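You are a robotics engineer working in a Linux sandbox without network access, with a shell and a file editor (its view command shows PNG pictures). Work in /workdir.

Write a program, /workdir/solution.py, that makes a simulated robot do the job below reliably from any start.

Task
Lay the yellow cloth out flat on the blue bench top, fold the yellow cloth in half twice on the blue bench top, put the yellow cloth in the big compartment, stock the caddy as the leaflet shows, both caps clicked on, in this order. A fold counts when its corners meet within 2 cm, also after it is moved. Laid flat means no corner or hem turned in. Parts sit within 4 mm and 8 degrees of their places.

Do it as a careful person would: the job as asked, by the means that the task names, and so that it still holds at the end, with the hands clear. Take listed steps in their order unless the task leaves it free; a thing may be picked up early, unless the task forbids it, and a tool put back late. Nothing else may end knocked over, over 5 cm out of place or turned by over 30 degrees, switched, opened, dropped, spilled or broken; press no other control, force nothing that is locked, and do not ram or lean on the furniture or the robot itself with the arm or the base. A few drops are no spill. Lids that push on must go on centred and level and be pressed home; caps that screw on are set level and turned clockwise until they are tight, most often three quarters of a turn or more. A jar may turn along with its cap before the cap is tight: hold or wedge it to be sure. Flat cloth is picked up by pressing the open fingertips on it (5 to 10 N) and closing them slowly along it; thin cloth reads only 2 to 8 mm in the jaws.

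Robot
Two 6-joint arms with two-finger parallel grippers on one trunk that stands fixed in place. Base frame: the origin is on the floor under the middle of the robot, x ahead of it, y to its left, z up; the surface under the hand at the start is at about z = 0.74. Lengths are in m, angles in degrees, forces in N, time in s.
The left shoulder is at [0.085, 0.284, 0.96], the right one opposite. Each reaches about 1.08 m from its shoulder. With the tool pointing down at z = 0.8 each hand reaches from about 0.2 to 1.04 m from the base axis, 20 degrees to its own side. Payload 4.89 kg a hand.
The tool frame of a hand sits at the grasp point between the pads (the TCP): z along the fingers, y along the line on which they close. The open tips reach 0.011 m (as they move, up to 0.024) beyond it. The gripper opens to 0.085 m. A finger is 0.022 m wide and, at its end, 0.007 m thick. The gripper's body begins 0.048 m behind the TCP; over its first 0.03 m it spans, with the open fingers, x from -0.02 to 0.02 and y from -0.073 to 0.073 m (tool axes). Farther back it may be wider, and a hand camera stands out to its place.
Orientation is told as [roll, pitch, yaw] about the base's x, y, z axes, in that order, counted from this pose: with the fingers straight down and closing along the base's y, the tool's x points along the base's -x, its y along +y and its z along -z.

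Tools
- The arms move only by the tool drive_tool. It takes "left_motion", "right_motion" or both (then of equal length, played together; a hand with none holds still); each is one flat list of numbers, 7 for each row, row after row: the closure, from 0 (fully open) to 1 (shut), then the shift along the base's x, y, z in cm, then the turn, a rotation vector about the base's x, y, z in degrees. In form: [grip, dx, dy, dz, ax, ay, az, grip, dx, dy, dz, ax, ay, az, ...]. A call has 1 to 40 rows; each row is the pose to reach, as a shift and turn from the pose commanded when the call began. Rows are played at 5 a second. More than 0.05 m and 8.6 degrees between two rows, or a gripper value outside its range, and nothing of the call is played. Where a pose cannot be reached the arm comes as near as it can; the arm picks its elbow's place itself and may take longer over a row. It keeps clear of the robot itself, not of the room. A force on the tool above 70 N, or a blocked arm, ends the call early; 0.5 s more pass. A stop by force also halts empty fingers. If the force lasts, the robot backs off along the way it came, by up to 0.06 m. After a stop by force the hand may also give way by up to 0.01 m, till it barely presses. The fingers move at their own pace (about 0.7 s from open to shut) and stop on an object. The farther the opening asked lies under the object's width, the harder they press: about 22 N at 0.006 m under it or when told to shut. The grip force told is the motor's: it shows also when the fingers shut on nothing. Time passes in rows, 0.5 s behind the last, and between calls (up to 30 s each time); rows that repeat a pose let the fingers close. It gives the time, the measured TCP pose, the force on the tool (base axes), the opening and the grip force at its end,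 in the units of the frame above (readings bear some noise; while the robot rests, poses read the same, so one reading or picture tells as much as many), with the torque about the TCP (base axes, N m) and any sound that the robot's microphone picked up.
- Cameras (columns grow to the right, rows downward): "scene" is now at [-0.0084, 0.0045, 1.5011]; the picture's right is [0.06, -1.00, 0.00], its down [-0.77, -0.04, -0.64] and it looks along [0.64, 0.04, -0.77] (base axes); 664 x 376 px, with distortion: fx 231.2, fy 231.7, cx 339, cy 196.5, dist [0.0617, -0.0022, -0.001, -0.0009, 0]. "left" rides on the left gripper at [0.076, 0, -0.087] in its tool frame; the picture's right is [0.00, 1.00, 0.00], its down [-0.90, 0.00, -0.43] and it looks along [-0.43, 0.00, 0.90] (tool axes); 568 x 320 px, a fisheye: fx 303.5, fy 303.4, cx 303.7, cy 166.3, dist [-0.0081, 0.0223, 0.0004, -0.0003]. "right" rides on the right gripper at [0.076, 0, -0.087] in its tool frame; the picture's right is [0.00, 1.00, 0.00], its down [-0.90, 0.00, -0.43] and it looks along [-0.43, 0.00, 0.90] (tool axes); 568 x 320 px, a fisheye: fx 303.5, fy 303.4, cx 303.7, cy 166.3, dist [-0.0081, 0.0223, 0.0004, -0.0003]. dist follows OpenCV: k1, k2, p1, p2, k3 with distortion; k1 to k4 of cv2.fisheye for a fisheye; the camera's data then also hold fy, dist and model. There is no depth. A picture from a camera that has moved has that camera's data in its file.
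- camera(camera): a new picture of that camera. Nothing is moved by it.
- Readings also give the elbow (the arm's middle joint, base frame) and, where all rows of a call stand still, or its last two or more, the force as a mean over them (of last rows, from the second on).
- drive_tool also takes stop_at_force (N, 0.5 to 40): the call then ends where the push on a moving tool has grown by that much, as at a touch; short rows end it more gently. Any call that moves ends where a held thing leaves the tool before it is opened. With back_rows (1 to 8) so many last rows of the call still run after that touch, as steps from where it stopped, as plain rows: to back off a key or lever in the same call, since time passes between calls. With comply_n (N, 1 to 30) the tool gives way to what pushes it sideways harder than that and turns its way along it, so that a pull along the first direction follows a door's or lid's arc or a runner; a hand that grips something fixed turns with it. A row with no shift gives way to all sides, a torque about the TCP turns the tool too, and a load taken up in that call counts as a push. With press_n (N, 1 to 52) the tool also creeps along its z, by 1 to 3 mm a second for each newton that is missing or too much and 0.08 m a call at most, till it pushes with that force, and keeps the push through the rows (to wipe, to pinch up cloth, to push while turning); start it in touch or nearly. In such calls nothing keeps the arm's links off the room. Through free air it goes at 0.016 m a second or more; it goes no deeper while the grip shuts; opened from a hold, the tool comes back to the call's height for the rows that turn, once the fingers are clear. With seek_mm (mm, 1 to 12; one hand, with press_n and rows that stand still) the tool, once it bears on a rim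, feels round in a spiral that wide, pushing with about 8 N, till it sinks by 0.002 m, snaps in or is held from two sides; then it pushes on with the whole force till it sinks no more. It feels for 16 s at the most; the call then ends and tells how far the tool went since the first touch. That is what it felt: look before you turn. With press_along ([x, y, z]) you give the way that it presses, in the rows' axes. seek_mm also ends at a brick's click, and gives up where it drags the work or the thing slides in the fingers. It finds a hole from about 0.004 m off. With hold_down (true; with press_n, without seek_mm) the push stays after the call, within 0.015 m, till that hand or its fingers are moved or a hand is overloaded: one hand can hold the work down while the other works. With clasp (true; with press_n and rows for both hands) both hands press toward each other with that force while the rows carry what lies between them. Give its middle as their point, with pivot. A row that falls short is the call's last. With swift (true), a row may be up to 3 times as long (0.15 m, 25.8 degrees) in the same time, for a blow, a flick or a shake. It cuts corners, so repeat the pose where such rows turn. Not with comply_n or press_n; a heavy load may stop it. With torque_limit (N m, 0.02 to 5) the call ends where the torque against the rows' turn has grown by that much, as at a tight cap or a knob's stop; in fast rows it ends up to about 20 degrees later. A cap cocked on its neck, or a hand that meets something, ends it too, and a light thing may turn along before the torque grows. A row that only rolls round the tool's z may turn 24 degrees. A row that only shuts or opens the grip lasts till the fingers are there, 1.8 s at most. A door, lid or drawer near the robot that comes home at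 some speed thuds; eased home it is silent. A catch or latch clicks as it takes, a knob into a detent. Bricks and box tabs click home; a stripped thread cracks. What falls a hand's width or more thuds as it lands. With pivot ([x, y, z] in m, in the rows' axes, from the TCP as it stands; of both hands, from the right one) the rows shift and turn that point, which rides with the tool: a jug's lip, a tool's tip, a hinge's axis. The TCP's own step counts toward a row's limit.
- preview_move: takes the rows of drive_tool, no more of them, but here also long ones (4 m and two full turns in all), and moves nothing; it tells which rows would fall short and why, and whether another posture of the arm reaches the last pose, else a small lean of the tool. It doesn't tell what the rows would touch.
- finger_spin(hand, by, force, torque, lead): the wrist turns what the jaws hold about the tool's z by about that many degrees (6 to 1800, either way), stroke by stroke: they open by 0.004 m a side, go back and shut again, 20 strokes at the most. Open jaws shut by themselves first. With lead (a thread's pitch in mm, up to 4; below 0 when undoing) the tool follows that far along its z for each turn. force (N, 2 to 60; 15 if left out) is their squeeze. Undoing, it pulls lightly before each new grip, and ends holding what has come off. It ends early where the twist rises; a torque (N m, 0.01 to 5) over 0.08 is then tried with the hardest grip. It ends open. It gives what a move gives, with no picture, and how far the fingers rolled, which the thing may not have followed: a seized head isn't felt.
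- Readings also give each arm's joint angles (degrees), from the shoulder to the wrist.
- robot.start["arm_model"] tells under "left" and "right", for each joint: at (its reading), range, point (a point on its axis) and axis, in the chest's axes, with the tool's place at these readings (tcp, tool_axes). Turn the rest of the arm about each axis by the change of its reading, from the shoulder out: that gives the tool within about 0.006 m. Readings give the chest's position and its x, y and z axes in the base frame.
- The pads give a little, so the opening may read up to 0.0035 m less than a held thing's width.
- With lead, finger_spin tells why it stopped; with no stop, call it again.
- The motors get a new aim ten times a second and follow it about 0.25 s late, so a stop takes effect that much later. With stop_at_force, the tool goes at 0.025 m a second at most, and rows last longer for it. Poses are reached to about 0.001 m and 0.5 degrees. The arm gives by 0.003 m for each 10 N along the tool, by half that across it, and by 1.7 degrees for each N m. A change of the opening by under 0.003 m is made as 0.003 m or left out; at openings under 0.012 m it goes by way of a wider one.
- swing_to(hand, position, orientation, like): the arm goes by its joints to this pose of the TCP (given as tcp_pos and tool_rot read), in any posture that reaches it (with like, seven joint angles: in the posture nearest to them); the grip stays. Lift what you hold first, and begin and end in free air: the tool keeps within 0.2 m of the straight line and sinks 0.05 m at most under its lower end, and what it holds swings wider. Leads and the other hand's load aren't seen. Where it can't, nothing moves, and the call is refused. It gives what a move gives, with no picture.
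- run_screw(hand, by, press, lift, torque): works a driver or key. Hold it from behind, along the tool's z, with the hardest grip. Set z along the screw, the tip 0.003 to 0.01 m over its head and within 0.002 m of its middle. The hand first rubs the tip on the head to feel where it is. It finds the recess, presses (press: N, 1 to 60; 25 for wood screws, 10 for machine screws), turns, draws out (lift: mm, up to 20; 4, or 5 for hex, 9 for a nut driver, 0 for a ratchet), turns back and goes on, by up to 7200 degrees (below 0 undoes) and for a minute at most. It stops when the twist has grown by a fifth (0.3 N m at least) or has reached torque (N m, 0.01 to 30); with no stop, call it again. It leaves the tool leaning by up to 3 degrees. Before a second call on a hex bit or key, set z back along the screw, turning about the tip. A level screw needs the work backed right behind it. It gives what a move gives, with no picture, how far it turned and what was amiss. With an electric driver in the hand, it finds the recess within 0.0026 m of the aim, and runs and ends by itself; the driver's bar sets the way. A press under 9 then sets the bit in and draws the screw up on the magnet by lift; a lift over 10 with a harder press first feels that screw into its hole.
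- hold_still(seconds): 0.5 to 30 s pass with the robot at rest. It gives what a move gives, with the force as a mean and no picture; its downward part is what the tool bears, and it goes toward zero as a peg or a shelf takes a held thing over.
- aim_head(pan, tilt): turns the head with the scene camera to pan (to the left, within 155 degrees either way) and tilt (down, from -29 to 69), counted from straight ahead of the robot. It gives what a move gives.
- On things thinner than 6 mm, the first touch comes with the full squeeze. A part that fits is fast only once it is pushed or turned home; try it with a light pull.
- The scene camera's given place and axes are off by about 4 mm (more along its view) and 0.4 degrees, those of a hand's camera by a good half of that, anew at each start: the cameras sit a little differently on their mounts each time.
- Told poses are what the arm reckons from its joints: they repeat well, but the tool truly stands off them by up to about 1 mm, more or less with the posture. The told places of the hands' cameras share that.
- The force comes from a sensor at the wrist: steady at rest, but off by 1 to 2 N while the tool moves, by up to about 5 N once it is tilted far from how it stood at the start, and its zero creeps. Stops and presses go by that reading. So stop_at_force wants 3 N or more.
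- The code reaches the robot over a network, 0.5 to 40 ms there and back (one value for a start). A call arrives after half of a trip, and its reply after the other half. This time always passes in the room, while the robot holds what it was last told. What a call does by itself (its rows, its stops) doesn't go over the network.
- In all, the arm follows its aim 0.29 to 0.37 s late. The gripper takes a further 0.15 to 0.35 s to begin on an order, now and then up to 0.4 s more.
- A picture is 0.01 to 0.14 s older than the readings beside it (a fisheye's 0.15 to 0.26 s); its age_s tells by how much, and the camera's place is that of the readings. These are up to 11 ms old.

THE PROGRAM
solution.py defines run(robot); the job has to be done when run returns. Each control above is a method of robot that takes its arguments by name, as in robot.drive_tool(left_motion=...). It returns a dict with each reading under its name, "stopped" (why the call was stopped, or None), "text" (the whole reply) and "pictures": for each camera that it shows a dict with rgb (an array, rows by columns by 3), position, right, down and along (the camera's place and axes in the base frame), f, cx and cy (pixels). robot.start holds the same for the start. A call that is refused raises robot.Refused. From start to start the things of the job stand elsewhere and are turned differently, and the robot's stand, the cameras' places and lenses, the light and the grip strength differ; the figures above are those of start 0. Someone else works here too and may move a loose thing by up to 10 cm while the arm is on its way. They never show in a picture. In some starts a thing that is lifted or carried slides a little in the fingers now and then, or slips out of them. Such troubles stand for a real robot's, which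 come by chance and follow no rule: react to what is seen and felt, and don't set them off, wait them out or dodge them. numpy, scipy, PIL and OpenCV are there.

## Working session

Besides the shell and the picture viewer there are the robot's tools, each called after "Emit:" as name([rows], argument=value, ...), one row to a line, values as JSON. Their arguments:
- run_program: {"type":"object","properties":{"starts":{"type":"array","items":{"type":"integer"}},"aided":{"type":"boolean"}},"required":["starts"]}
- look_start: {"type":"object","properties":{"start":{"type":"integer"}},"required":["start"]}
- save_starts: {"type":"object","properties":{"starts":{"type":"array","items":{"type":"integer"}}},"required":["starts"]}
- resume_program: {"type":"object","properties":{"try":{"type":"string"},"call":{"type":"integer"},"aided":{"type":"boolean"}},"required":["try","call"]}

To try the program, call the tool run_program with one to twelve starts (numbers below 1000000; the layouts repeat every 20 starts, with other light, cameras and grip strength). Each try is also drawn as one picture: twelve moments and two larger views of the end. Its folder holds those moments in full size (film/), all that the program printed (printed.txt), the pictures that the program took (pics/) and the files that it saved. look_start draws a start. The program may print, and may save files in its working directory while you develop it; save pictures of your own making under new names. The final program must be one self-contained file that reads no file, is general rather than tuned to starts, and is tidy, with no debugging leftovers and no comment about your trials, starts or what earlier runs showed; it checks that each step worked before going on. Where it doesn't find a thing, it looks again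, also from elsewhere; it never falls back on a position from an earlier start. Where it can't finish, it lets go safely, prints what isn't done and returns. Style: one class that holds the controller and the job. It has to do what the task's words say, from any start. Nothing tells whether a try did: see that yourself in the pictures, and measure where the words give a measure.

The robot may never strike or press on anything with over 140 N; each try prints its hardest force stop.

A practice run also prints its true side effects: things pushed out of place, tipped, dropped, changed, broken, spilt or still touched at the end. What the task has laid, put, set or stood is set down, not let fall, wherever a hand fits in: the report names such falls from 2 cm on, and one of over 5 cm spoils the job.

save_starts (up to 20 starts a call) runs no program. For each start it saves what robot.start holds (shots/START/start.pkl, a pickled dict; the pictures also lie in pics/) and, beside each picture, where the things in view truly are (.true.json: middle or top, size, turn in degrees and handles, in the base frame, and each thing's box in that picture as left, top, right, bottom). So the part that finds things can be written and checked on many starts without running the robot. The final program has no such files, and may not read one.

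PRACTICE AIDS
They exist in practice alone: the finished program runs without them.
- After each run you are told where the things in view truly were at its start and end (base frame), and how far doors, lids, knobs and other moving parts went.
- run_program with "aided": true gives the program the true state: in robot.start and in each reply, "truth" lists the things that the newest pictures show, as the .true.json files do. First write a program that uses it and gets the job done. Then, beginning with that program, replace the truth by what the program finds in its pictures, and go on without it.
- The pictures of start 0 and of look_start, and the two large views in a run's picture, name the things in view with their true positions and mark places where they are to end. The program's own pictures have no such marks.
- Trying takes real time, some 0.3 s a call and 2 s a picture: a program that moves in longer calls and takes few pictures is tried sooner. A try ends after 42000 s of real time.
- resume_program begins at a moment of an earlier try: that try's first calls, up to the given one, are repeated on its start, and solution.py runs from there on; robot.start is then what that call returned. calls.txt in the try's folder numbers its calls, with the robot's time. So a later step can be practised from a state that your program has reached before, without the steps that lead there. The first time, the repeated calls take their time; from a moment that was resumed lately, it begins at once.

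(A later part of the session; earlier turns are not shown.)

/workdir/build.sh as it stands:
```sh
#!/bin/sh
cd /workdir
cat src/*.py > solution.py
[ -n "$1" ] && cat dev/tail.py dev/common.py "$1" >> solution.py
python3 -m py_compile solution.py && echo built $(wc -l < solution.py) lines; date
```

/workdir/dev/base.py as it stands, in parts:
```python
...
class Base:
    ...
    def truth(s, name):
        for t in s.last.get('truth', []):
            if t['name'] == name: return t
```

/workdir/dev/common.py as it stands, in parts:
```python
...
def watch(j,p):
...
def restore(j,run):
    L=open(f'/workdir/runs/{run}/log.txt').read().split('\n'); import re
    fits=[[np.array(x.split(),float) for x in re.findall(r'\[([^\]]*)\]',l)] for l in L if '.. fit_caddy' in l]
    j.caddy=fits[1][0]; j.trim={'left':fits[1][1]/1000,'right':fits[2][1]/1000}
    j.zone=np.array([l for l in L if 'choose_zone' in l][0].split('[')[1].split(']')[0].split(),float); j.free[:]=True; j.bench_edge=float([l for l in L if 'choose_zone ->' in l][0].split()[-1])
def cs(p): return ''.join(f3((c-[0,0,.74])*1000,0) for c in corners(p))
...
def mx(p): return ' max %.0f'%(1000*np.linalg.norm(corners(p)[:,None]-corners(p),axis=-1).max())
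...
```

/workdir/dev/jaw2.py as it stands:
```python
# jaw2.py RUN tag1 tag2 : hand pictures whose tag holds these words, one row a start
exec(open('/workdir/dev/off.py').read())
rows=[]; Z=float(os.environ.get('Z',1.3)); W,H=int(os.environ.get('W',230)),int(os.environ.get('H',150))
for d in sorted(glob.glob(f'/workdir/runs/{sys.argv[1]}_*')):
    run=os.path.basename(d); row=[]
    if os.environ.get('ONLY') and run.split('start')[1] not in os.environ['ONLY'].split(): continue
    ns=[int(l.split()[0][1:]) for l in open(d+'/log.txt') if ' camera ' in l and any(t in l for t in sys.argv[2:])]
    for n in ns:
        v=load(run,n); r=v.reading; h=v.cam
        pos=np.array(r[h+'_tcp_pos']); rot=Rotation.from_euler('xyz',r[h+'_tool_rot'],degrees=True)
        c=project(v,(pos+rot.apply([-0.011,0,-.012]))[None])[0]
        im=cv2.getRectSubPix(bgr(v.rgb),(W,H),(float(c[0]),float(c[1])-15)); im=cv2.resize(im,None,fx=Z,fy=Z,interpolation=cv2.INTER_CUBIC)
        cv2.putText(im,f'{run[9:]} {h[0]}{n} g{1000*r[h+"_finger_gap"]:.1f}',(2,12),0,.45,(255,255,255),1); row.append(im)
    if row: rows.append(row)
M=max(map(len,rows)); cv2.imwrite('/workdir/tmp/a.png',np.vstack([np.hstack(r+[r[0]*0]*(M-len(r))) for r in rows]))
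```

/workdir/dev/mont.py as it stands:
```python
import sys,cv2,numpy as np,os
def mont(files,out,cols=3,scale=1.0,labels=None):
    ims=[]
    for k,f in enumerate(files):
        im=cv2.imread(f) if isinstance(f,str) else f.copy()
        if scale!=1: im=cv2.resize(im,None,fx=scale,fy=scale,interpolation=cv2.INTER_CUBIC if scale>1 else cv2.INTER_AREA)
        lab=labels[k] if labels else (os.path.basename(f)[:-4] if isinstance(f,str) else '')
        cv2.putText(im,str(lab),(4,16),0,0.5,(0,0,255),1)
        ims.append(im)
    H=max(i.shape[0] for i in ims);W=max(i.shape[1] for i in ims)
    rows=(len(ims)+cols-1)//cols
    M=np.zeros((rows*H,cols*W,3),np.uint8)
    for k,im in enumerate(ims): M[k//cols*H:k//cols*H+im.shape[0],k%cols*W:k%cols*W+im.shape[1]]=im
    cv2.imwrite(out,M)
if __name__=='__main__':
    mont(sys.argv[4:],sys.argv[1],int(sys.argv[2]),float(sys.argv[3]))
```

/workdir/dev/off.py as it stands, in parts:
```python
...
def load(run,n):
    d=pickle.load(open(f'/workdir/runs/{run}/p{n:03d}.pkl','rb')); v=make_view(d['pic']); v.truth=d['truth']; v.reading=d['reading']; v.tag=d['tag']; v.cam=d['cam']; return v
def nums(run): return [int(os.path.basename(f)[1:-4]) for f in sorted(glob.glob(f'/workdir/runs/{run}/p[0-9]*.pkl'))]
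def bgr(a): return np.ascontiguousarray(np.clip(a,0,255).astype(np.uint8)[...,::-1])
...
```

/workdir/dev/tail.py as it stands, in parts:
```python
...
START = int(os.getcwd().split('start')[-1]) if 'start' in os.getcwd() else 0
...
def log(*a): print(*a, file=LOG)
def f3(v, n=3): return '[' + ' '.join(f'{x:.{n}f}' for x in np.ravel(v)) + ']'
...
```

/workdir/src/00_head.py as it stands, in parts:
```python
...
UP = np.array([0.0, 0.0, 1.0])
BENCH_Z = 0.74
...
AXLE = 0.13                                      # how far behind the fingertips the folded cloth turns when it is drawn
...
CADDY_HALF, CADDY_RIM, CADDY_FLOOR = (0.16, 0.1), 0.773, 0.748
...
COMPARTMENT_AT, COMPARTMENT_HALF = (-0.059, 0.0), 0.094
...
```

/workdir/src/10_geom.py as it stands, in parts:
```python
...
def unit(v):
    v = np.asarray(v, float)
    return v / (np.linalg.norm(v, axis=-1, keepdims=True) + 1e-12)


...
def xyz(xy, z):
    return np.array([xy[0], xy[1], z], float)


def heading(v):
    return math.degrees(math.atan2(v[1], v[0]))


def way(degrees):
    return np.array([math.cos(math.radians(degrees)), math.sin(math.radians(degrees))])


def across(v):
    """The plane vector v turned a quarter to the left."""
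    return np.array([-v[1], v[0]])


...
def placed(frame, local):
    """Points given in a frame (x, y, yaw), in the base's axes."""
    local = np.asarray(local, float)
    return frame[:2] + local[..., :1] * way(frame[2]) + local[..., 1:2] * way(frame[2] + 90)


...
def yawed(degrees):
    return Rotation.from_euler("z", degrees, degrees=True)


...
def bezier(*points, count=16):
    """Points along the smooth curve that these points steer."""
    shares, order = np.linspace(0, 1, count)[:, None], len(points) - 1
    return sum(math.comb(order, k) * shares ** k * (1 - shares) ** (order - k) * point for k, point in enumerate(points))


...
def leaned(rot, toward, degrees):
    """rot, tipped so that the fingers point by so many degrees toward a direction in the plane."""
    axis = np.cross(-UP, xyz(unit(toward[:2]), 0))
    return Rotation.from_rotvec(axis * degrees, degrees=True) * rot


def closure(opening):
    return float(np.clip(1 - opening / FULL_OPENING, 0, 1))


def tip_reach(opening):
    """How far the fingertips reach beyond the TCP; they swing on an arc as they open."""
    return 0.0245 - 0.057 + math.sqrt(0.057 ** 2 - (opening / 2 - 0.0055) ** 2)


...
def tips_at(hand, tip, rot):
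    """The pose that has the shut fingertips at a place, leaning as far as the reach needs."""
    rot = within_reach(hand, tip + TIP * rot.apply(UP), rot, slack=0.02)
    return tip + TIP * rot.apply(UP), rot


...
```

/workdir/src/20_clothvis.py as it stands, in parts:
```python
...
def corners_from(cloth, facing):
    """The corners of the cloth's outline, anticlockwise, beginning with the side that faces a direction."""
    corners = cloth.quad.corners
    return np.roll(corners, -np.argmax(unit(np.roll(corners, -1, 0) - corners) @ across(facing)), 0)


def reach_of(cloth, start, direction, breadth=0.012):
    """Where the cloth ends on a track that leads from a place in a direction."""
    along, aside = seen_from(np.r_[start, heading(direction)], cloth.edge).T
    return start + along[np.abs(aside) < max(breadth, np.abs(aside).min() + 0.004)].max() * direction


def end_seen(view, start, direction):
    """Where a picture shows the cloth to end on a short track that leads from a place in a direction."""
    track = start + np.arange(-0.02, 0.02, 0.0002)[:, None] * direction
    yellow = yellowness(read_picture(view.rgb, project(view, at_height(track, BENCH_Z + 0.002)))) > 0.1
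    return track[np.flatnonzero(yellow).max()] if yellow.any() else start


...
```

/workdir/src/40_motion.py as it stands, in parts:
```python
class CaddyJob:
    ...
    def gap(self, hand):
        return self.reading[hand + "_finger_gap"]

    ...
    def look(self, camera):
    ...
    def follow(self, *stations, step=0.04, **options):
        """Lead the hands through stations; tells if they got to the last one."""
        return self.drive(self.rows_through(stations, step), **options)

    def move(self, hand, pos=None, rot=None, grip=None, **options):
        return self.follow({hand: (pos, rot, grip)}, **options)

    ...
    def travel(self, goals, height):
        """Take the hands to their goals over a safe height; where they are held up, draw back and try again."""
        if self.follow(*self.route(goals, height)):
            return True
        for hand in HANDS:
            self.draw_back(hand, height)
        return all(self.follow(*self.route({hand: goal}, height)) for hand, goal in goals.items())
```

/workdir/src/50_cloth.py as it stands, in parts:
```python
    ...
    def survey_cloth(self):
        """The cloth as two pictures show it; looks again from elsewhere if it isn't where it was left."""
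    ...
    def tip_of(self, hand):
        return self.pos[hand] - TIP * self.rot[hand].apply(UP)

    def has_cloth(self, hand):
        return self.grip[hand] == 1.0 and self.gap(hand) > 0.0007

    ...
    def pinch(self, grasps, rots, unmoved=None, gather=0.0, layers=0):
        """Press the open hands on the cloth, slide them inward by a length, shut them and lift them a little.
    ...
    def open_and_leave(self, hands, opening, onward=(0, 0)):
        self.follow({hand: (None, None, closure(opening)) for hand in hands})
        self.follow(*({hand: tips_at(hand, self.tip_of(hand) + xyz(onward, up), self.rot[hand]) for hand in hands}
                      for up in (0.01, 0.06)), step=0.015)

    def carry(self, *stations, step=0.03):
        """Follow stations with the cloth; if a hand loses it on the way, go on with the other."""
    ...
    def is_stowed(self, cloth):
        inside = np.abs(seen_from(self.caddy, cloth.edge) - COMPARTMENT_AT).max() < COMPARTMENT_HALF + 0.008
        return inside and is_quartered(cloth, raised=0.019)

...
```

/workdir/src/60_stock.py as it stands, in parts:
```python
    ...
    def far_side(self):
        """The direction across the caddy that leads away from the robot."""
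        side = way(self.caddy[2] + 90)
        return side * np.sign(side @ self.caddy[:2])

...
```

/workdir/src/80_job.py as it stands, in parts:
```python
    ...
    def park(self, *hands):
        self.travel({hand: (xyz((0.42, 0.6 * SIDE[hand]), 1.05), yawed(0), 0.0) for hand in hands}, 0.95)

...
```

View /workdir/tmp/a.png

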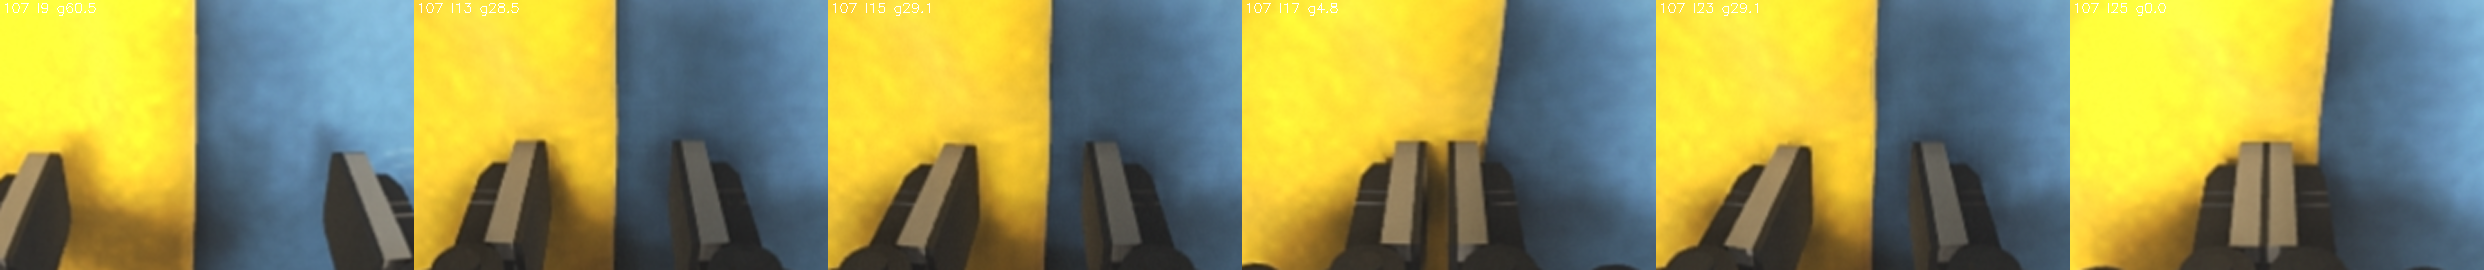

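```bash
cd /workdir
cat > dev/x32.py <<'E'
def stow2(self, cloth, p, MODE, OPEN, INSET, PITCH):
    corners = corners_from(cloth, way(90))
    facing, lead = unit(corners[:2].sum(0) - corners[2:].sum(0)), across(self.far_side())
    fold = reach_of(cloth, corners.mean(0), facing)
    self.park("right")
    if MODE=='arch':
        R=lambda f: leaned(yawed(heading(f)-180),-f,PITCH)
        ok=self.pinch({"left": (fold-INSET*facing, across(facing), OPEN)}, {"left": R(facing)}, cloth)
    else:
        R=lambda f: yawed(heading(f)-90)
        ok=self.pinch({"left": (fold+(OPEN/2-INSET)*facing, facing, OPEN)}, {"left": R(facing)}, cloth, layers=4)
    log('RES pinch',ok,self.gap('left'),cs(p))
    if not ok: return
    start=self.tip_of('left')[:2]
    wall, middle = self.caddy[:2] - CADDY_HALF[0] * lead, placed(self.caddy, COMPARTMENT_AT)
    first, last = start - AXLE * facing, wall - (AXLE + 0.06) * lead
    track = bezier(first, first + 0.05 * facing, last - 0.06 * lead, last, count=24)
    ways = np.vstack([unit(track[2:] - track[:-2]), lead])
    bend = track[1:] + AXLE * ways
    heights = np.interp((wall - bend) @ lead, (0.06, 0.14), (CADDY_RIM + 0.035, BENCH_Z + 0.022))
    tips = [*np.c_[bend, heights], xyz(wall + 0.05 * lead, CADDY_RIM + 0.03), xyz(middle - 0.03 * lead, CADDY_RIM + 0.015),
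            xyz(middle + 0.04 * lead, CADDY_FLOOR + 0.018), xyz(middle + 0.066 * lead, CADDY_FLOOR + 0.01)]
    S=[{"left": tips_at("left", tip, R(forward))} for tip, forward in itertools.zip_longest(tips, ways, fillvalue=lead)]
    self.carry(*S[:12], step=0.012); self.look('left'); log('RES mid',self.gap('left'),cs(p),mx(p))
    self.carry(*S[12:], step=0.012); self.look('left'); log('RES end',self.gap('left'),cs(p),mx(p))
    self.open_and_leave(["left"], max(0.024,OPEN))
    self.cloth_at = middle, 0.2
def exp(j, p):
    p.show=False; restore(j,'051_start%d'%START); watch(j,p)
    j.cloth_at=np.array([j.bench_edge+.07,j.zone[1]-.1]),.2; c=j.survey_cloth()
    dr=j.drive
    def drive(rows,**k):
        r=dr(rows,**k)
        if 'press_n' in k and list(rows)==['left']: j.look('left'); log('RES shut',j.gap('left'),cs(p),tips(j))
        return r
    j.drive=drive
    stow2(j,c,p,*V); c=j.survey_cloth(); log('RES',j.is_stowed(c),cs(p),mx(p))
V=('arch',.036,.008,12)
E
./build.sh dev/x32.py
```

```text
built 1966 lines
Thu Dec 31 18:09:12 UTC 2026
```

Emit:
resume_program(try="051_start107", call=189, aided=true)

```text
start 107: the program ran to its end; ended at 466 s after 25 calls; force stops 0; side effects: none; picture: runs/053_start107/film.png
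truly, at the start (base frame, m): yellow cloth middle [0.619, -0.31, 0.76], its own corners [[0.517, -0.328, 0.741], [0.61, -0.303, 0.741], [0.72, -0.212, 0.741], [0.568, -0.352, 0.767]], 19% lying open; blue bench top top [0.78, 0.17, 0.74], turned -90.0 degrees; big compartment top [0.639, 0.164, 0.748], turned -86.0 degrees; cleaning caddy middle [0.644, 0.105, 0.756], turned -86.0 degrees; spray bottle middle [0.404, 0.121, 0.79], turned -128.0 degrees; dust puffer middle [0.468, 0.142, 0.8], turned -90.0 degrees; gel pot middle [0.468, -0.046, 0.766], turned -90.0 degrees; key brush middle [0.474, 0.072, 0.785], turned 29.0 degrees; swab tube middle [0.455, 0.195, 0.783], turned -55.0 degrees; spray cap middle [0.425, 0.293, 0.752], turned 72.0 degrees; swab tube cap middle [0.468, 0.007, 0.752], turned -90.0 degrees; caddy leaflet middle [0.906, 0.078, 0.873], turned -85.0 degrees; stock tray middle [0.468, 0.1, 0.746], turned -90.0 degrees
truly, at the end (base frame, m): yellow cloth middle [0.633, 0.156, 0.754], its own corners [[0.575, 0.072, 0.761], [0.546, 0.138, 0.749], [0.577, 0.075, 0.749], [0.577, 0.072, 0.75]], 27% lying open; blue bench top top [0.78, 0.17, 0.74], turned -90.0 degrees; big compartment top [0.639, 0.164, 0.748], turned -86.0 degrees; cleaning caddy middle [0.644, 0.105, 0.756], turned -86.0 degrees; spray bottle middle [0.404, 0.121, 0.79], turned -128.0 degrees; dust puffer middle [0.468, 0.142, 0.8], turned -90.0 degrees; gel pot middle [0.468, -0.046, 0.766], turned -90.0 degrees; key brush middle [0.474, 0.072, 0.785], turned 29.0 degrees; swab tube middle [0.455, 0.195, 0.783], turned -55.0 degrees; spray cap middle [0.425, 0.293, 0.752], turned 72.0 degrees; swab tube cap middle [0.468, 0.007, 0.752], turned -90.0 degrees; caddy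 leaflet middle [0.906, 0.078, 0.873], turned -85.0 degrees; stock tray middle [0.468, 0.1, 0.746], turned -90.0 degrees
```

```bash
cd /workdir && grep -E "RES|survey_cloth ->|STOP|pinch<|Error" runs/053_start107/log.txt | cut -c1-200; W=300 H=220 Z=1.2 python3 dev/jaw2.py 053 pinch drive stow
```

```text
  > survey_cloth -> 0.26 [153 150 148 149] wavy 1.6 blunt 3.0 | [8 10 10 11 10 2] z[10 11 1 2] open 0.26
#8 t430.9 pinch<stow2 L[0.4635 -0.3433 0.8140][0 -12 -86] F[-0.1 -0.6 -0.2] T[0.07 0.02 0.02] g36.5/0 
#9 t432.0 pinch<stow2 L[0.4639 -0.3433 0.7794][0 -12 -86] F[0.0 -0.5 -0.2] T[0.07 0.02 0.04] g36.5/0 
#10 t433.2 pinch<stow2 L[0.4640 -0.3435 0.7692][0 -12 -86] F[0.0 -0.7 2.2] T[0.06 0.03 0.03] g36.5/1 
#11 camera left pinch<stow2
#12 t436.3 pinch<stow2 L[0.4634 -0.3436 0.7682][0 -12 -86] F[-0.5 0.3 7.9] T[0.03 0.08 0.01] g6.7/20 
#13 camera left pinch<stow2
RES shut 0.0067 [401 -492 14][403 -478 14][402 -487 1][401 -487 2]  tips [464 -349 2][420 -600 286]
#14 t437.5 pinch<stow2 L[0.4639 -0.3435 0.7890][0 -12 -86] F[-0.6 -0.4 -0.7] T[0.02 -0.04 0.03] g1.9/8 
RES pinch True 0.0019 [394 -485 11][398 -467 12][395 -480 1][394 -479 2]
RES mid 0.0019 [521 -300 14][540 -293 12][526 -297 1][525 -296 2]  max 20
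RES end 0.0026 [574 73 22][546 140 14][576 76 9][576 74 10]  max 73
  > survey_cloth -> 0.29 [160 164 158 155] wavy 12.0 blunt 13.0 | [73 13 11 70 73 3] z[21 9 9 10] open 0.27
RES False [575 72 21][546 138 9][577 75 9][577 72 10]  max 73
```

View /workdir/tmp/a.png

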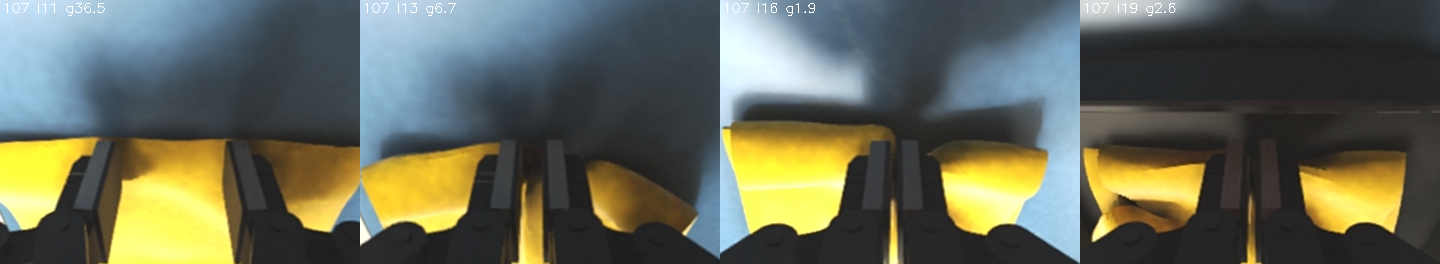

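```bash
cd /workdir
python3 - <<'E'
s=open('/workdir/dev/x32.py').read()
s=s.replace('''    else:
        R=lambda f: yawed(heading(f)-90)
        ok=''','''    else:
        R=lambda f: yawed(heading(f)-90)
        self.travel({"left": (*tips_at("left", xyz(fold+.03*facing, BENCH_Z + 0.03), R(facing)), closure(0.06))}, 0.9)
        log('RES fold',f3(fold*1000,1),f3(1000*end_seen(self.look('left'),fold,facing),1))
        rr=leaned(yawed(heading(facing)),facing,25); at=fold-.07*facing
        self.travel({'right':(*tips_at('right',xyz(at,BENCH_Z+.03),rr),1.0)},.9)
        self.follow({'right':tips_at('right',xyz(at,BENCH_Z+.009),rr)},step=.006)
        for d in PITCH:
            self.drive({'right':[(1.0,self.pos['right']-share*d*xyz(facing,0),rr) for share in (0,0,0,.25,.5,.75,1,1)]},press_n=5,press_along=[0,0,-1],hold_down=True)
            e=end_seen(self.look('left'),fold,facing); log('RES drawn',d,f3(1000*e,1),cs(p),tips(self),p.truth['yellow cloth']['top_z'])
        fold=e
        ok=''')
s=s.replace('''    if not ok: return
''','''    if MODE!='arch':
        self.follow({'right':(self.pos['right']+.05*UP,)},step=.01); self.park('right')
    if not ok: return
''').replace("V=('arch',.036,.008,12)","V=('face',.026,.012,(0,.003,.003))")
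open('/workdir/dev/x32.py','w').write(s)
E
./build.sh dev/x32.py
```

```text
built 1977 lines
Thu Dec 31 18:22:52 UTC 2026
```

Emit:
resume_program(try="051_start107", call=189, aided=true)

```text
start 107: the program ran to its end; ended at 439 s after 13 calls; force stops 0; side effects: care cloth is still touched; picture: runs/054_start107/film.png
truly, at the start (base frame, m): yellow cloth middle [0.619, -0.31, 0.76], its own corners [[0.517, -0.328, 0.741], [0.61, -0.303, 0.741], [0.72, -0.212, 0.741], [0.568, -0.352, 0.767]], 19% lying open; blue bench top top [0.78, 0.17, 0.74], turned -90.0 degrees; big compartment top [0.639, 0.164, 0.748], turned -86.0 degrees; cleaning caddy middle [0.644, 0.105, 0.756], turned -86.0 degrees; spray bottle middle [0.404, 0.121, 0.79], turned -128.0 degrees; dust puffer middle [0.468, 0.142, 0.8], turned -90.0 degrees; gel pot middle [0.468, -0.046, 0.766], turned -90.0 degrees; key brush middle [0.474, 0.072, 0.785], turned 29.0 degrees; swab tube middle [0.455, 0.195, 0.783], turned -55.0 degrees; spray cap middle [0.425, 0.293, 0.752], turned 72.0 degrees; swab tube cap middle [0.468, 0.007, 0.752], turned -90.0 degrees; caddy leaflet middle [0.906, 0.078, 0.873], turned -85.0 degrees; stock tray middle [0.468, 0.1, 0.746], turned -90.0 degrees
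truly, at the end (base frame, m): yellow cloth middle [0.467, -0.417, 0.744], its own corners [[0.403, -0.496, 0.75], [0.407, -0.489, 0.751], [0.404, -0.491, 0.741], [0.403, -0.49, 0.742]], 26% lying open; big compartment top [0.639, 0.164, 0.748], turned -86.0 degrees; cleaning caddy middle [0.644, 0.105, 0.756], turned -86.0 degrees; gel pot middle [0.468, -0.046, 0.766], turned -90.0 degrees; stock tray middle [0.468, 0.1, 0.746], turned -90.0 degrees
ndLocalError: cannot access local variable 'tips' where it is not associated with a value
```

```bash
cd /workdir && grep -E "RES|survey_cloth ->|STOP|pinch<|stow2|Error" runs/054_start107/log.txt | cut -c1-200; W=300 H=220 Z=1 python3 dev/jaw2.py 054 pinch drive stow
```

```text
  > survey_cloth -> 0.26 [153 151 148 149] wavy 1.2 blunt 3.0 | [8 10 10 11 10 2] z[10 11 1 2] open 0.26
#7 t426.2 park<stow2 R[0.4194 -0.5999 1.0503][-0 -0 0] F[0.3 0.1 -0.3] T[-0.01 0.05 0.00] g85.1/0 
#8 t430.9 stow2 L[0.4612 -0.3113 0.7944][0 -0 4] F[0.2 -0.1 0.3] T[0.02 0.05 -0.01] g60.5/0 
#9 camera left stow2
RES fold [463.2 -340.8] [463.3 -342.1]
#10 t435.5 stow2 R[0.4681 -0.4203 0.7916][-0 -25 94] F[1.1 1.4 -0.2] T[-0.14 0.11 0.10] g0.0/15 
#11 t437.0 stow2 R[0.4692 -0.4205 0.7711][-0 -25 94] F[0.7 1.3 -0.1] T[-0.16 0.08 0.09] g0.0/15 
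#12 t439.2 stow2 R[0.4691 -0.4206 0.7689][-0 -25 94] F[0.2 1.8 5.2] T[-0.14 0.10 0.07] g0.0/15  right_still pressing with: 5
#13 camera left stow2
    stow2(j,c,p,*V); c=j.survey_cloth(); log('RES',j.is_stowed(c),cs(p),mx(p))
  File "solution.py", line 1946, in stow2
    e=end_seen(self.look('left'),fold,facing); log('RES drawn',d,f3(1000*e,1),cs(p),tips(self),p.truth['yellow cloth']['top_z'])
UnboundLocalError: cannot access local variable 'tips' where it is not associated with a value
```

View /workdir/tmp/a.png

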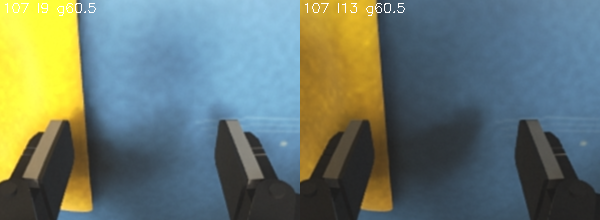

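```bash
cd /workdir && sed -i 's/^    tips = \[\*np/    way_ = [*np/; s/zip_longest(tips, ways/zip_longest(way_, ways/' dev/x32.py && ./build.sh dev/x32.py
```

```text
built 1977 lines
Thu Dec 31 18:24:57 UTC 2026
```

Emit:
resume_program(try="051_start107", call=189, aided=true)

```text
start 107: the program ran to its end; ended at 479 s after 40 calls; force stops 0; side effects: none; picture: runs/055_start107/film.png
truly, at the start (base frame, m): yellow cloth middle [0.619, -0.31, 0.76], its own corners [[0.517, -0.328, 0.741], [0.61, -0.303, 0.741], [0.72, -0.212, 0.741], [0.568, -0.352, 0.767]], 19% lying open; blue bench top top [0.78, 0.17, 0.74], turned -90.0 degrees; big compartment top [0.639, 0.164, 0.748], turned -86.0 degrees; cleaning caddy middle [0.644, 0.105, 0.756], turned -86.0 degrees; spray bottle middle [0.404, 0.121, 0.79], turned -128.0 degrees; dust puffer middle [0.468, 0.142, 0.8], turned -90.0 degrees; gel pot middle [0.468, -0.046, 0.766], turned -90.0 degrees; key brush middle [0.474, 0.072, 0.785], turned 29.0 degrees; swab tube middle [0.455, 0.195, 0.783], turned -55.0 degrees; spray cap middle [0.425, 0.293, 0.752], turned 72.0 degrees; swab tube cap middle [0.468, 0.007, 0.752], turned -90.0 degrees; caddy leaflet middle [0.906, 0.078, 0.873], turned -85.0 degrees; stock tray middle [0.468, 0.1, 0.746], turned -90.0 degrees
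truly, at the end (base frame, m): yellow cloth middle [0.467, -0.422, 0.744], its own corners [[0.402, -0.5, 0.75], [0.404, -0.491, 0.751], [0.403, -0.495, 0.741], [0.402, -0.494, 0.742]], 26% lying open; blue bench top top [0.78, 0.17, 0.74], turned -90.0 degrees; big compartment top [0.639, 0.164, 0.748], turned -86.0 degrees; cleaning caddy middle [0.644, 0.105, 0.756], turned -86.0 degrees; spray bottle middle [0.404, 0.121, 0.79], turned -128.0 degrees; dust puffer middle [0.468, 0.142, 0.8], turned -90.0 degrees; gel pot middle [0.468, -0.046, 0.766], turned -90.0 degrees; key brush middle [0.474, 0.072, 0.785], turned 29.0 degrees; swab tube middle [0.455, 0.195, 0.783], turned -55.0 degrees; spray cap middle [0.425, 0.293, 0.752], turned 72.0 degrees; swab tube cap middle [0.468, 0.007, 0.752], turned -90.0 degrees; stock tray middle [0.468, 0.1, 0.746], turned -90.0 degrees
```

```bash
cd /workdir && grep -E "RES|survey_cloth ->|STOP|pinch<|stow2|Error" runs/055_start107/log.txt | cut -c1-200; W=260 H=220 Z=1 python3 dev/jaw2.py 055 pinch drive stow
```

```text
  > survey_cloth -> 0.26 [153 151 148 149] wavy 1.2 blunt 3.2 | [8 10 10 11 10 2] z[10 11 1 2] open 0.26
#7 t426.2 park<stow2 R[0.4200 -0.5997 1.0499][-0 0 0] F[-0.2 0.3 -0.2] T[-0.04 -0.02 0.00] g85.1/0 
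#8 t430.9 stow2 L[0.4612 -0.3106 0.7942][-0 -0 4] F[-0.1 -0.2 -0.4] T[0.03 0.02 -0.01] g60.5/0 
#9 camera left stow2
RES fold [463.2 -340.6] [463.3 -342.0]
#10 t435.5 stow2 R[0.4686 -0.4203 0.7917][-0 -25 94] F[1.0 1.5 -0.2] T[-0.17 0.10 0.10] g0.0/15 
#11 t437.0 stow2 R[0.4689 -0.4208 0.7709][-0 -25 94] F[0.6 1.4 0.0] T[-0.18 0.06 0.06] g0.0/14 
#12 t439.2 stow2 R[0.4692 -0.4209 0.7688][-0 -25 94] F[-0.4 2.0 6.1] T[-0.13 0.08 0.06] g0.0/15  right_still pressing with: 5
#13 camera left stow2
RES drawn 0 [463.3 -342.2] [403 -496 10][407 -489 11][404 -491 1][403 -490 2]  tips [461 -311 30][469 -411 5] 0.762
#14 t441.5 stow2 R[0.4693 -0.4229 0.7690][0 -25 94] F[0.1 2.5 3.8] T[-0.08 0.10 0.07] g0.0/15  right_still pressing with: 5
#15 camera left stow2
RES drawn 0.003 [463.4 -343.8] [402 -497 10][407 -490 10][403 -492 1][402 -491 2]  tips [461 -311 30][468 -413 6] 0.761
#16 t443.7 stow2 R[0.4692 -0.4256 0.7689][-0 -25 94] F[0.5 3.9 5.8] T[-0.16 0.06 0.05] g0.0/15  right_still pressing with: 5
#17 camera left stow2
RES drawn 0.003 [463.6 -346.4] [402 -500 10][407 -493 10][403 -494 1][402 -494 2]  tips [461 -311 30][468 -416 6] 0.761
#18 t446.4 pinch<stow2 L[0.4632 -0.3404 0.8157][-12 -0 4] F[-0.9 -0.6 -0.7] T[0.07 -0.12 0.04] g26.2/0  right_still pressing with: 5
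#19 t447.4 pinch<stow2 L[0.4633 -0.3403 0.7806][-12 -0 4] F[-0.2 -0.4 0.0] T[0.06 -0.01 0.03] g26.2/0  right_still pressing with: 5
#20 t448.7 pinch<stow2 L[0.4634 -0.3404 0.7688][-12 -0 4] F[-0.6 -0.1 0.3] T[-0.01 -0.08 0.01] g26.2/0  right_still pressing with: 5
#21 camera left pinch<stow2
#22 t452.1 pinch<stow2 L[0.4646 -0.3503 0.7690][-12 -0 4] F[-0.2 1.4 6.9] T[0.07 0.04 0.00] g0.0/21  right_still pressing with: 5
#23 camera left pinch<stow2
RES shut 0.0 [402 -500 10][405 -492 10][403 -495 1][402 -494 2]  tips [465 -356 3][468 -416 6]
#24 t453.4 pinch<stow2 L[0.4648 -0.3554 0.7913][0 0 5] F[0.0 0.4 -0.1] T[-0.03 0.02 -0.02] g0.0/21  right_still pressing with: 5
#25 t454.4 pinch<stow2 L[0.4629 -0.3409 0.7885][-12 0 4] F[1.0 -1.2 -0.4] T[0.13 0.16 -0.02] g25.9/0  right_still pressing with: 5
#26 t455.3 pinch<stow2 L[0.4627 -0.3397 0.7799][-12 0 4] F[-0.1 -0.9 -0.4] T[0.12 0.01 0.03] g25.9/0  right_still pressing with: 5
#27 t456.5 pinch<stow2 L[0.4630 -0.3401 0.7679][-12 0 4] F[-0.4 -0.8 0.1] T[0.10 -0.05 0.04] g25.9/0  right_still pressing with: 5
#28 t460.0 pinch<stow2 L[0.4642 -0.3497 0.7686][-12 -0 4] F[-0.6 0.8 8.4] T[0.08 0.08 0.00] g0.0/20  right_still pressing with: 5
#29 camera left pinch<stow2
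RES shut 0.0 [402 -499 10][404 -491 11][403 -494 1][402 -494 2]  tips [465 -355 3][468 -416 6]
#30 t461.2 pinch<stow2 L[0.4637 -0.3550 0.7883][0 0 4] F[0.0 0.4 -0.7] T[-0.05 0.02 -0.02] g0.0/20  right_still pressing with: 5
#31 t462.3 pinch<stow2 L[0.4638 -0.3409 0.7913][-12 -0 5] F[0.5 -0.4 0.3] T[0.07 0.08 0.01] g25.9/0  right_still pressing with: 5
#32 t463.3 pinch<stow2 L[0.4636 -0.3408 0.7755][-12 -0 5] F[-0.9 -0.5 -0.2] T[0.08 -0.10 0.05] g25.9/0  right_still pressing with: 5
RES pinch False 0.04 [402 -500 9][404 -492 10][403 -495 1][402 -494 2]
#35 t468.0 stow2 R[0.4691 -0.4267 0.8172][-0 -25 94] F[1.0 1.5 -1.3] T[-0.12 0.12 0.06] g0.0/15 
#36 t472.9 park<stow2 R[0.4201 -0.6002 1.0501][0 0 -0] F[-0.1 0.7 -0.3] T[-0.08 -0.01 0.01] g84.8/0 
  > survey_cloth -> 0.26 [152 151 148 147] wavy 1.4 blunt 2.8 | [9 10 10 11 10 2] z[10 11 1 2] open 0.26
RES False [402 -500 10][404 -491 11][403 -495 1][402 -494 2]  max 11
```

View /workdir/tmp/a.png

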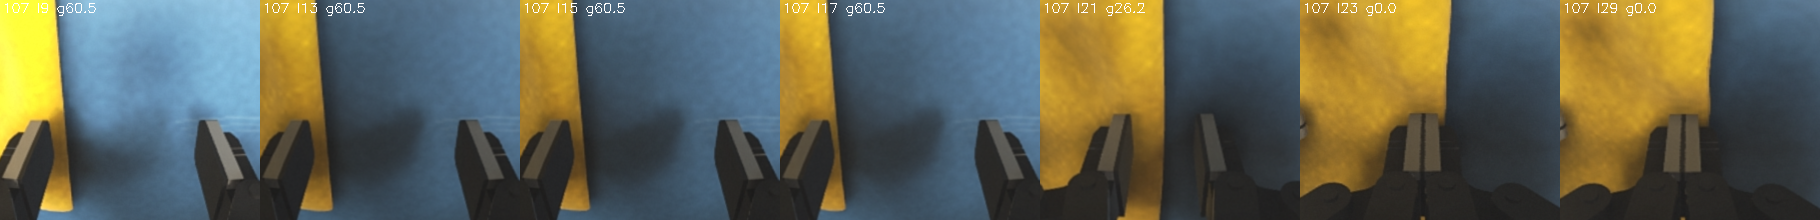

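```bash
cd /workdir
python3 - <<'E'
s=open('/workdir/dev/x32.py').read()
s=s.replace('''    if MODE=='arch':
''','''    if MODE=='ridge':
        R=lambda f: yawed(heading(f)-90)
        spot=fold-(INSET+OPEN/2)*facing; rot=R(facing)
        P=lambda g,up:(xyz(spot,BENCH_Z+.004+up+tip_reach(max(g,.011))),rot)
        self.travel({'left':(*P(OPEN,.04),closure(OPEN))},.9); self.follow({'left':P(OPEN,.012)},step=.01); self.follow({'left':P(OPEN,.002)},step=.004)
        gaps=np.linspace(OPEN,.0145,math.floor((OPEN-.0145)/PITCH)+1)
        asked=[OPEN]*3+list(gaps[1:])+[0]*4; reached=[OPEN]*4+list(gaps[1:])+[.01]*3
        self.drive({'left':[(closure(a),*P(g,.002)) for a,g in zip(asked,reached)]},press_n=7,press_along=[0,0,-1])
        self.move('left',self.pos['left']+.02*UP,step=.008); ok=self.has_cloth('left'); MODE='arch'
    elif MODE=='arch':
''').replace("V=('face',.026,.012,(0,.003,.003))","V=('ridge',.068,.012,.0035)").replace("max(0.024,OPEN)","0.03").replace("middle + 0.066 * lead","middle + 0.04 * lead").replace("middle + 0.04 * lead, CADDY_FLOOR + 0.018","middle + 0.02 * lead, CADDY_FLOOR + 0.018")
open('/workdir/dev/x32.py','w').write(s)
E
./build.sh dev/x32.py
```

```text
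built 1986 lines
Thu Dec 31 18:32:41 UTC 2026
```

Emit:
resume_program(try="051_start107", call=189, aided=true)

```text
start 107: the program ran to its end; ended at 472 s after 24 calls; force stops 0; side effects: none; picture: runs/056_start107/film.png
truly, at the start (base frame, m): yellow cloth middle [0.619, -0.31, 0.76], its own corners [[0.517, -0.328, 0.741], [0.61, -0.303, 0.741], [0.72, -0.212, 0.741], [0.568, -0.352, 0.767]], 19% lying open; blue bench top top [0.78, 0.17, 0.74], turned -90.0 degrees; big compartment top [0.639, 0.164, 0.748], turned -86.0 degrees; cleaning caddy middle [0.644, 0.105, 0.756], turned -86.0 degrees; spray bottle middle [0.404, 0.121, 0.79], turned -128.0 degrees; dust puffer middle [0.468, 0.142, 0.8], turned -90.0 degrees; gel pot middle [0.468, -0.046, 0.766], turned -90.0 degrees; key brush middle [0.474, 0.072, 0.785], turned 29.0 degrees; swab tube middle [0.455, 0.195, 0.783], turned -55.0 degrees; spray cap middle [0.425, 0.293, 0.752], turned 72.0 degrees; swab tube cap middle [0.468, 0.007, 0.752], turned -90.0 degrees; caddy leaflet middle [0.906, 0.078, 0.873], turned -85.0 degrees; stock tray middle [0.468, 0.1, 0.746], turned -90.0 degrees
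truly, at the end (base frame, m): yellow cloth middle [0.636, 0.169, 0.754], its own corners [[0.575, 0.089, 0.762], [0.577, 0.116, 0.758], [0.576, 0.088, 0.749], [0.575, 0.09, 0.75]], 26% lying open; blue bench top top [0.78, 0.17, 0.74], turned -90.0 degrees; big compartment top [0.639, 0.164, 0.748], turned -86.0 degrees; cleaning caddy middle [0.644, 0.105, 0.756], turned -86.0 degrees; spray bottle middle [0.404, 0.121, 0.79], turned -128.0 degrees; dust puffer middle [0.468, 0.142, 0.8], turned -90.0 degrees; gel pot middle [0.468, -0.046, 0.766], turned -90.0 degrees; key brush middle [0.474, 0.072, 0.785], turned 29.0 degrees; swab tube middle [0.455, 0.195, 0.783], turned -55.0 degrees; spray cap middle [0.425, 0.293, 0.752], turned 72.0 degrees; swab tube cap middle [0.468, 0.007, 0.752], turned -90.0 degrees; caddy leaflet middle [0.906, 0.078, 0.873], turned -85.0 degrees; stock tray middle [0.468, 0.1, 0.746], turned -90.0 degrees
```

```bash
cd /workdir && grep -E "RES|survey_cloth ->|STOP|pinch<|stow2|Error" runs/056_start107/log.txt | cut -c1-200; W=400 H=280 Z=1 python3 dev/jaw2.py 056 pinch drive stow view_cloth
```

```text
  > survey_cloth -> 0.26 [152 150 147 149] wavy 1.5 blunt 2.9 | [8 10 10 11 10 2] z[10 11 1 2] open 0.26
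#7 t426.3 park<stow2 R[0.4202 -0.5997 1.0497][-0 -0 0] F[-0.4 0.2 0.1] T[-0.01 -0.04 0.00] g85.1/0 
#8 t430.9 stow2 L[0.4665 -0.3870 0.8011][0 -0 4] F[0.4 0.1 0.0] T[-0.01 0.07 0.00] g68.5/0 
#9 t432.1 stow2 L[0.4666 -0.3869 0.7735][0 -0 4] F[-0.1 -0.2 -0.4] T[0.04 0.00 0.01] g68.5/0 
#10 t433.4 stow2 L[0.4668 -0.3872 0.7635][0 -0 4] F[0.7 0.0 1.4] T[0.06 0.12 -0.02] g68.5/0 
#11 t443.4 stow2 L[0.4674 -0.3869 0.7699][0 -0 4] F[-0.6 1.4 6.8] T[0.05 0.02 -0.02] g6.7/10 
#12 camera left stow2
RES shut 0.0067 [405 -496 13][410 -472 10][405 -491 1][403 -490 2]  tips [468 -387 4][420 -600 286]
#13 t444.7 stow2 L[0.4666 -0.3864 0.7852][0 -0 4] F[-0.3 0.3 -0.5] T[-0.04 -0.01 -0.04] g6.7/9 
RES pinch True 0.0067 [405 -495 14][410 -471 10][405 -491 1][404 -490 2]
#14 t450.7 stow2 L[0.6664 -0.2794 0.7862][-1 -6 -42] F[-0.1 -0.5 -0.5] T[0.06 0.00 0.01] g6.7/9 
#15 camera left stow2
RES mid 0.0067 [550 -321 14][570 -306 10][551 -317 1][551 -315 2]  max 25
#16 t459.4 stow2 L[0.6471 0.0633 0.8204][0 0 4] F[0.1 -0.5 -0.1] T[0.06 0.04 -0.04] g6.4/9 
#17 t462.6 stow2 L[0.6351 0.2026 0.7828][0 0 4] F[0.3 0.0 0.0] T[-0.02 0.04 -0.05] g6.4/8 
#18 camera left stow2
RES end 0.0064 [575 91 22][577 118 18][576 90 9][575 92 10]  max 29
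#19 t463.9 open_and_leave<stow2 L[0.6357 0.2022 0.7823][0 0 4] F[-0.3 -0.3 0.0] T[0.05 -0.05 -0.02] g30.4/0 
#20 t465.6 open_and_leave<stow2 L[0.6356 0.2026 0.8421][0 0 4] F[-0.1 0.1 -0.6] T[0.00 0.00 -0.02] g30.4/0 
  > survey_cloth -> 0.27 [159 155 138 154] wavy 10.1 blunt 3.9 | [27 13 12 29 27 2] z[22 18 9 10] open 0.26
RES False [575 89 22][577 116 18][576 88 9][575 90 10]  max 29
```

View /workdir/tmp/a.png

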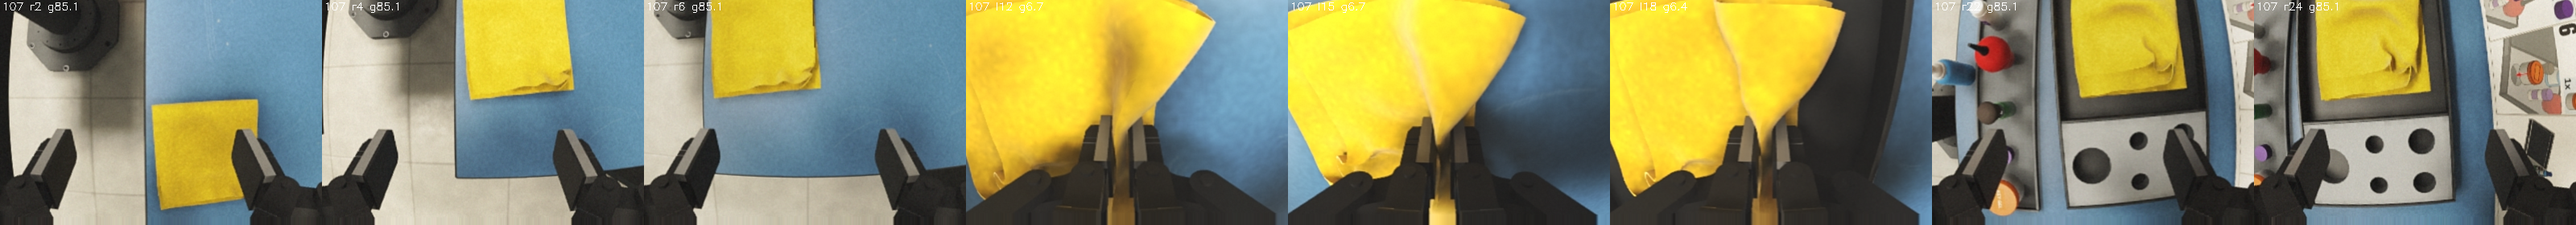

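```bash
cd /workdir
python3 - <<'E'
s=open('/workdir/dev/x32.py').read()
s=s.replace("P=lambda g,up:(xyz(spot,BENCH_Z","P=lambda g,up:(xyz(spot-(OPEN-g)/2*facing,BENCH_Z")
s=s.replace("asked=[OPEN]*3+list(gaps[1:])+[0]*4; reached=[OPEN]*4+list(gaps[1:])+[.01]*3","asked=[OPEN]*3+list(np.repeat(gaps[1:],2))+[0]*4; reached=[OPEN]*3+list(np.linspace(OPEN,gaps[-1],2*len(gaps)-1))+[.01,.007,.007]")
s=s.replace("V=('ridge',.068,.012,.0035)","V=('ridge',.066,.010,.0032)")
open('/workdir/dev/x32.py','w').write(s)
E
./build.sh dev/x32.py
```

```text
built 1986 lines
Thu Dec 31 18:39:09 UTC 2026
```

Emit:
resume_program(try="051_start107", call=189, aided=true)

```text
start 107: the program ran to its end; ended at 477 s after 24 calls; force stops 0; side effects: none; picture: runs/057_start107/film.png
truly, at the start (base frame, m): yellow cloth middle [0.619, -0.31, 0.76], its own corners [[0.517, -0.328, 0.741], [0.61, -0.303, 0.741], [0.72, -0.212, 0.741], [0.568, -0.352, 0.767]], 19% lying open; blue bench top top [0.78, 0.17, 0.74], turned -90.0 degrees; big compartment top [0.639, 0.164, 0.748], turned -86.0 degrees; cleaning caddy middle [0.644, 0.105, 0.756], turned -86.0 degrees; spray bottle middle [0.404, 0.121, 0.79], turned -128.0 degrees; dust puffer middle [0.468, 0.142, 0.8], turned -90.0 degrees; gel pot middle [0.468, -0.046, 0.766], turned -90.0 degrees; key brush middle [0.474, 0.072, 0.785], turned 29.0 degrees; swab tube middle [0.455, 0.195, 0.783], turned -55.0 degrees; spray cap middle [0.425, 0.293, 0.752], turned 72.0 degrees; swab tube cap middle [0.468, 0.007, 0.752], turned -90.0 degrees; caddy leaflet middle [0.906, 0.078, 0.873], turned -85.0 degrees; stock tray middle [0.468, 0.1, 0.746], turned -90.0 degrees
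truly, at the end (base frame, m): yellow cloth middle [0.634, 0.181, 0.755], its own corners [[0.573, 0.104, 0.76], [0.578, 0.115, 0.759], [0.574, 0.106, 0.749], [0.572, 0.107, 0.749]], 24% lying open; blue bench top top [0.78, 0.17, 0.74], turned -90.0 degrees; big compartment top [0.639, 0.164, 0.748], turned -86.0 degrees; cleaning caddy middle [0.644, 0.105, 0.756], turned -86.0 degrees; spray bottle middle [0.404, 0.121, 0.79], turned -128.0 degrees; dust puffer middle [0.468, 0.142, 0.8], turned -90.0 degrees; gel pot middle [0.468, -0.046, 0.766], turned -90.0 degrees; key brush middle [0.474, 0.072, 0.785], turned 29.0 degrees; swab tube middle [0.455, 0.195, 0.783], turned -55.0 degrees; spray cap middle [0.425, 0.293, 0.752], turned 72.0 degrees; swab tube cap middle [0.468, 0.007, 0.752], turned -90.0 degrees; caddy leaflet middle [0.906, 0.078, 0.873], turned -85.0 degrees; stock tray middle [0.468, 0.1, 0.746], turned -90.0 degrees
```

```bash
cd /workdir && grep -E "RES|survey_cloth ->|STOP|pinch<|stow2|Error" runs/057_start107/log.txt | cut -c1-200; python3 - <<'E'
exec(open('/workdir/dev/off.py').read())
run='057_start107'; ns=nums(run)[3:]
ims=[bgr(load(run,n).rgb) for n in ns]; ims+=[ims[0]*0]*(-len(ims)%3)
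cv2.imwrite('/workdir/tmp/a.png',np.vstack([np.hstack(ims[k:k+3]) for k in range(0,len(ims),3)]))
E
```

```text
  > survey_cloth -> 0.26 [153 151 148 149] wavy 1.2 blunt 3.2 | [8 10 10 11 10 2] z[10 11 1 2] open 0.26
#7 t426.3 park<stow2 R[0.4199 -0.6000 1.0501][0 -0 0] F[0.0 0.0 0.0] T[0.00 0.01 0.00] g85.1/0 
#8 t430.9 stow2 L[0.4663 -0.3836 0.8020][0 -0 4] F[0.0 0.1 0.0] T[-0.01 0.01 -0.01] g66.6/0 
#9 t432.2 stow2 L[0.4663 -0.3833 0.7733][0 -0 4] F[-0.1 0.0 0.5] T[0.01 0.00 -0.01] g66.6/0 
#10 t433.4 stow2 L[0.4663 -0.3835 0.7643][0 -0 4] F[0.4 0.2 0.2] T[-0.01 0.08 -0.01] g66.6/0 
#11 t447.1 stow2 L[0.4687 -0.4102 0.7694][0 -1 4] F[0.3 1.9 6.5] T[0.14 -0.02 -0.05] g11.2/25  left hand out of reach, approached as far as the arm can: row 38 (row 38: joint 3 at its end (1 is at the
#12 camera left stow2
RES shut 0.0112 [408 -508 11][414 -499 10][408 -503 1][406 -502 2]  tips [469 -410 3][420 -600 286]
#13 t449.1 stow2 L[0.4678 -0.4102 0.7855][-0 -1 4] F[-0.1 -0.1 -0.7] T[0.03 -0.02 -0.03] g4.8/25 
RES pinch True 0.0048 [408 -506 11][414 -495 10][408 -500 1][407 -500 2]
#14 t455.0 stow2 L[0.6632 -0.2874 0.7860][-1 -8 -39] F[-0.5 -0.2 -0.7] T[0.01 -0.04 0.07] g4.8/26 
#15 camera left stow2
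RES mid 0.0048 [558 -324 11][570 -319 10][562 -320 1][561 -318 2]  max 13
#16 t463.6 stow2 L[0.6460 0.0631 0.8191][0 0 4] F[0.0 -0.5 0.0] T[0.08 0.00 -0.06] g4.8/26 
#17 t466.9 stow2 L[0.6352 0.2027 0.7823][0 0 4] F[0.1 -0.4 0.5] T[0.00 0.03 -0.04] g4.8/26 
#18 camera left stow2
RES end 0.0048 [573 105 20][579 117 19][574 107 9][572 109 9]  max 15
#19 t468.1 open_and_leave<stow2 L[0.6351 0.2027 0.7823][0 -0 4] F[-0.3 -0.3 0.0] T[0.06 -0.03 -0.02] g30.1/0 
#20 t469.8 open_and_leave<stow2 L[0.6344 0.2026 0.8424][0 -0 4] F[0.2 0.1 -0.3] T[-0.01 0.05 -0.03] g30.1/0 
  > survey_cloth -> 0.25 [145 154 143 149] wavy 3.1 blunt 3.6 | [12 11 11 14 14 2] z[20 19 9 9] open 0.24
RES True [573 104 20][578 115 19][574 106 9][572 107 9]  max 14
```

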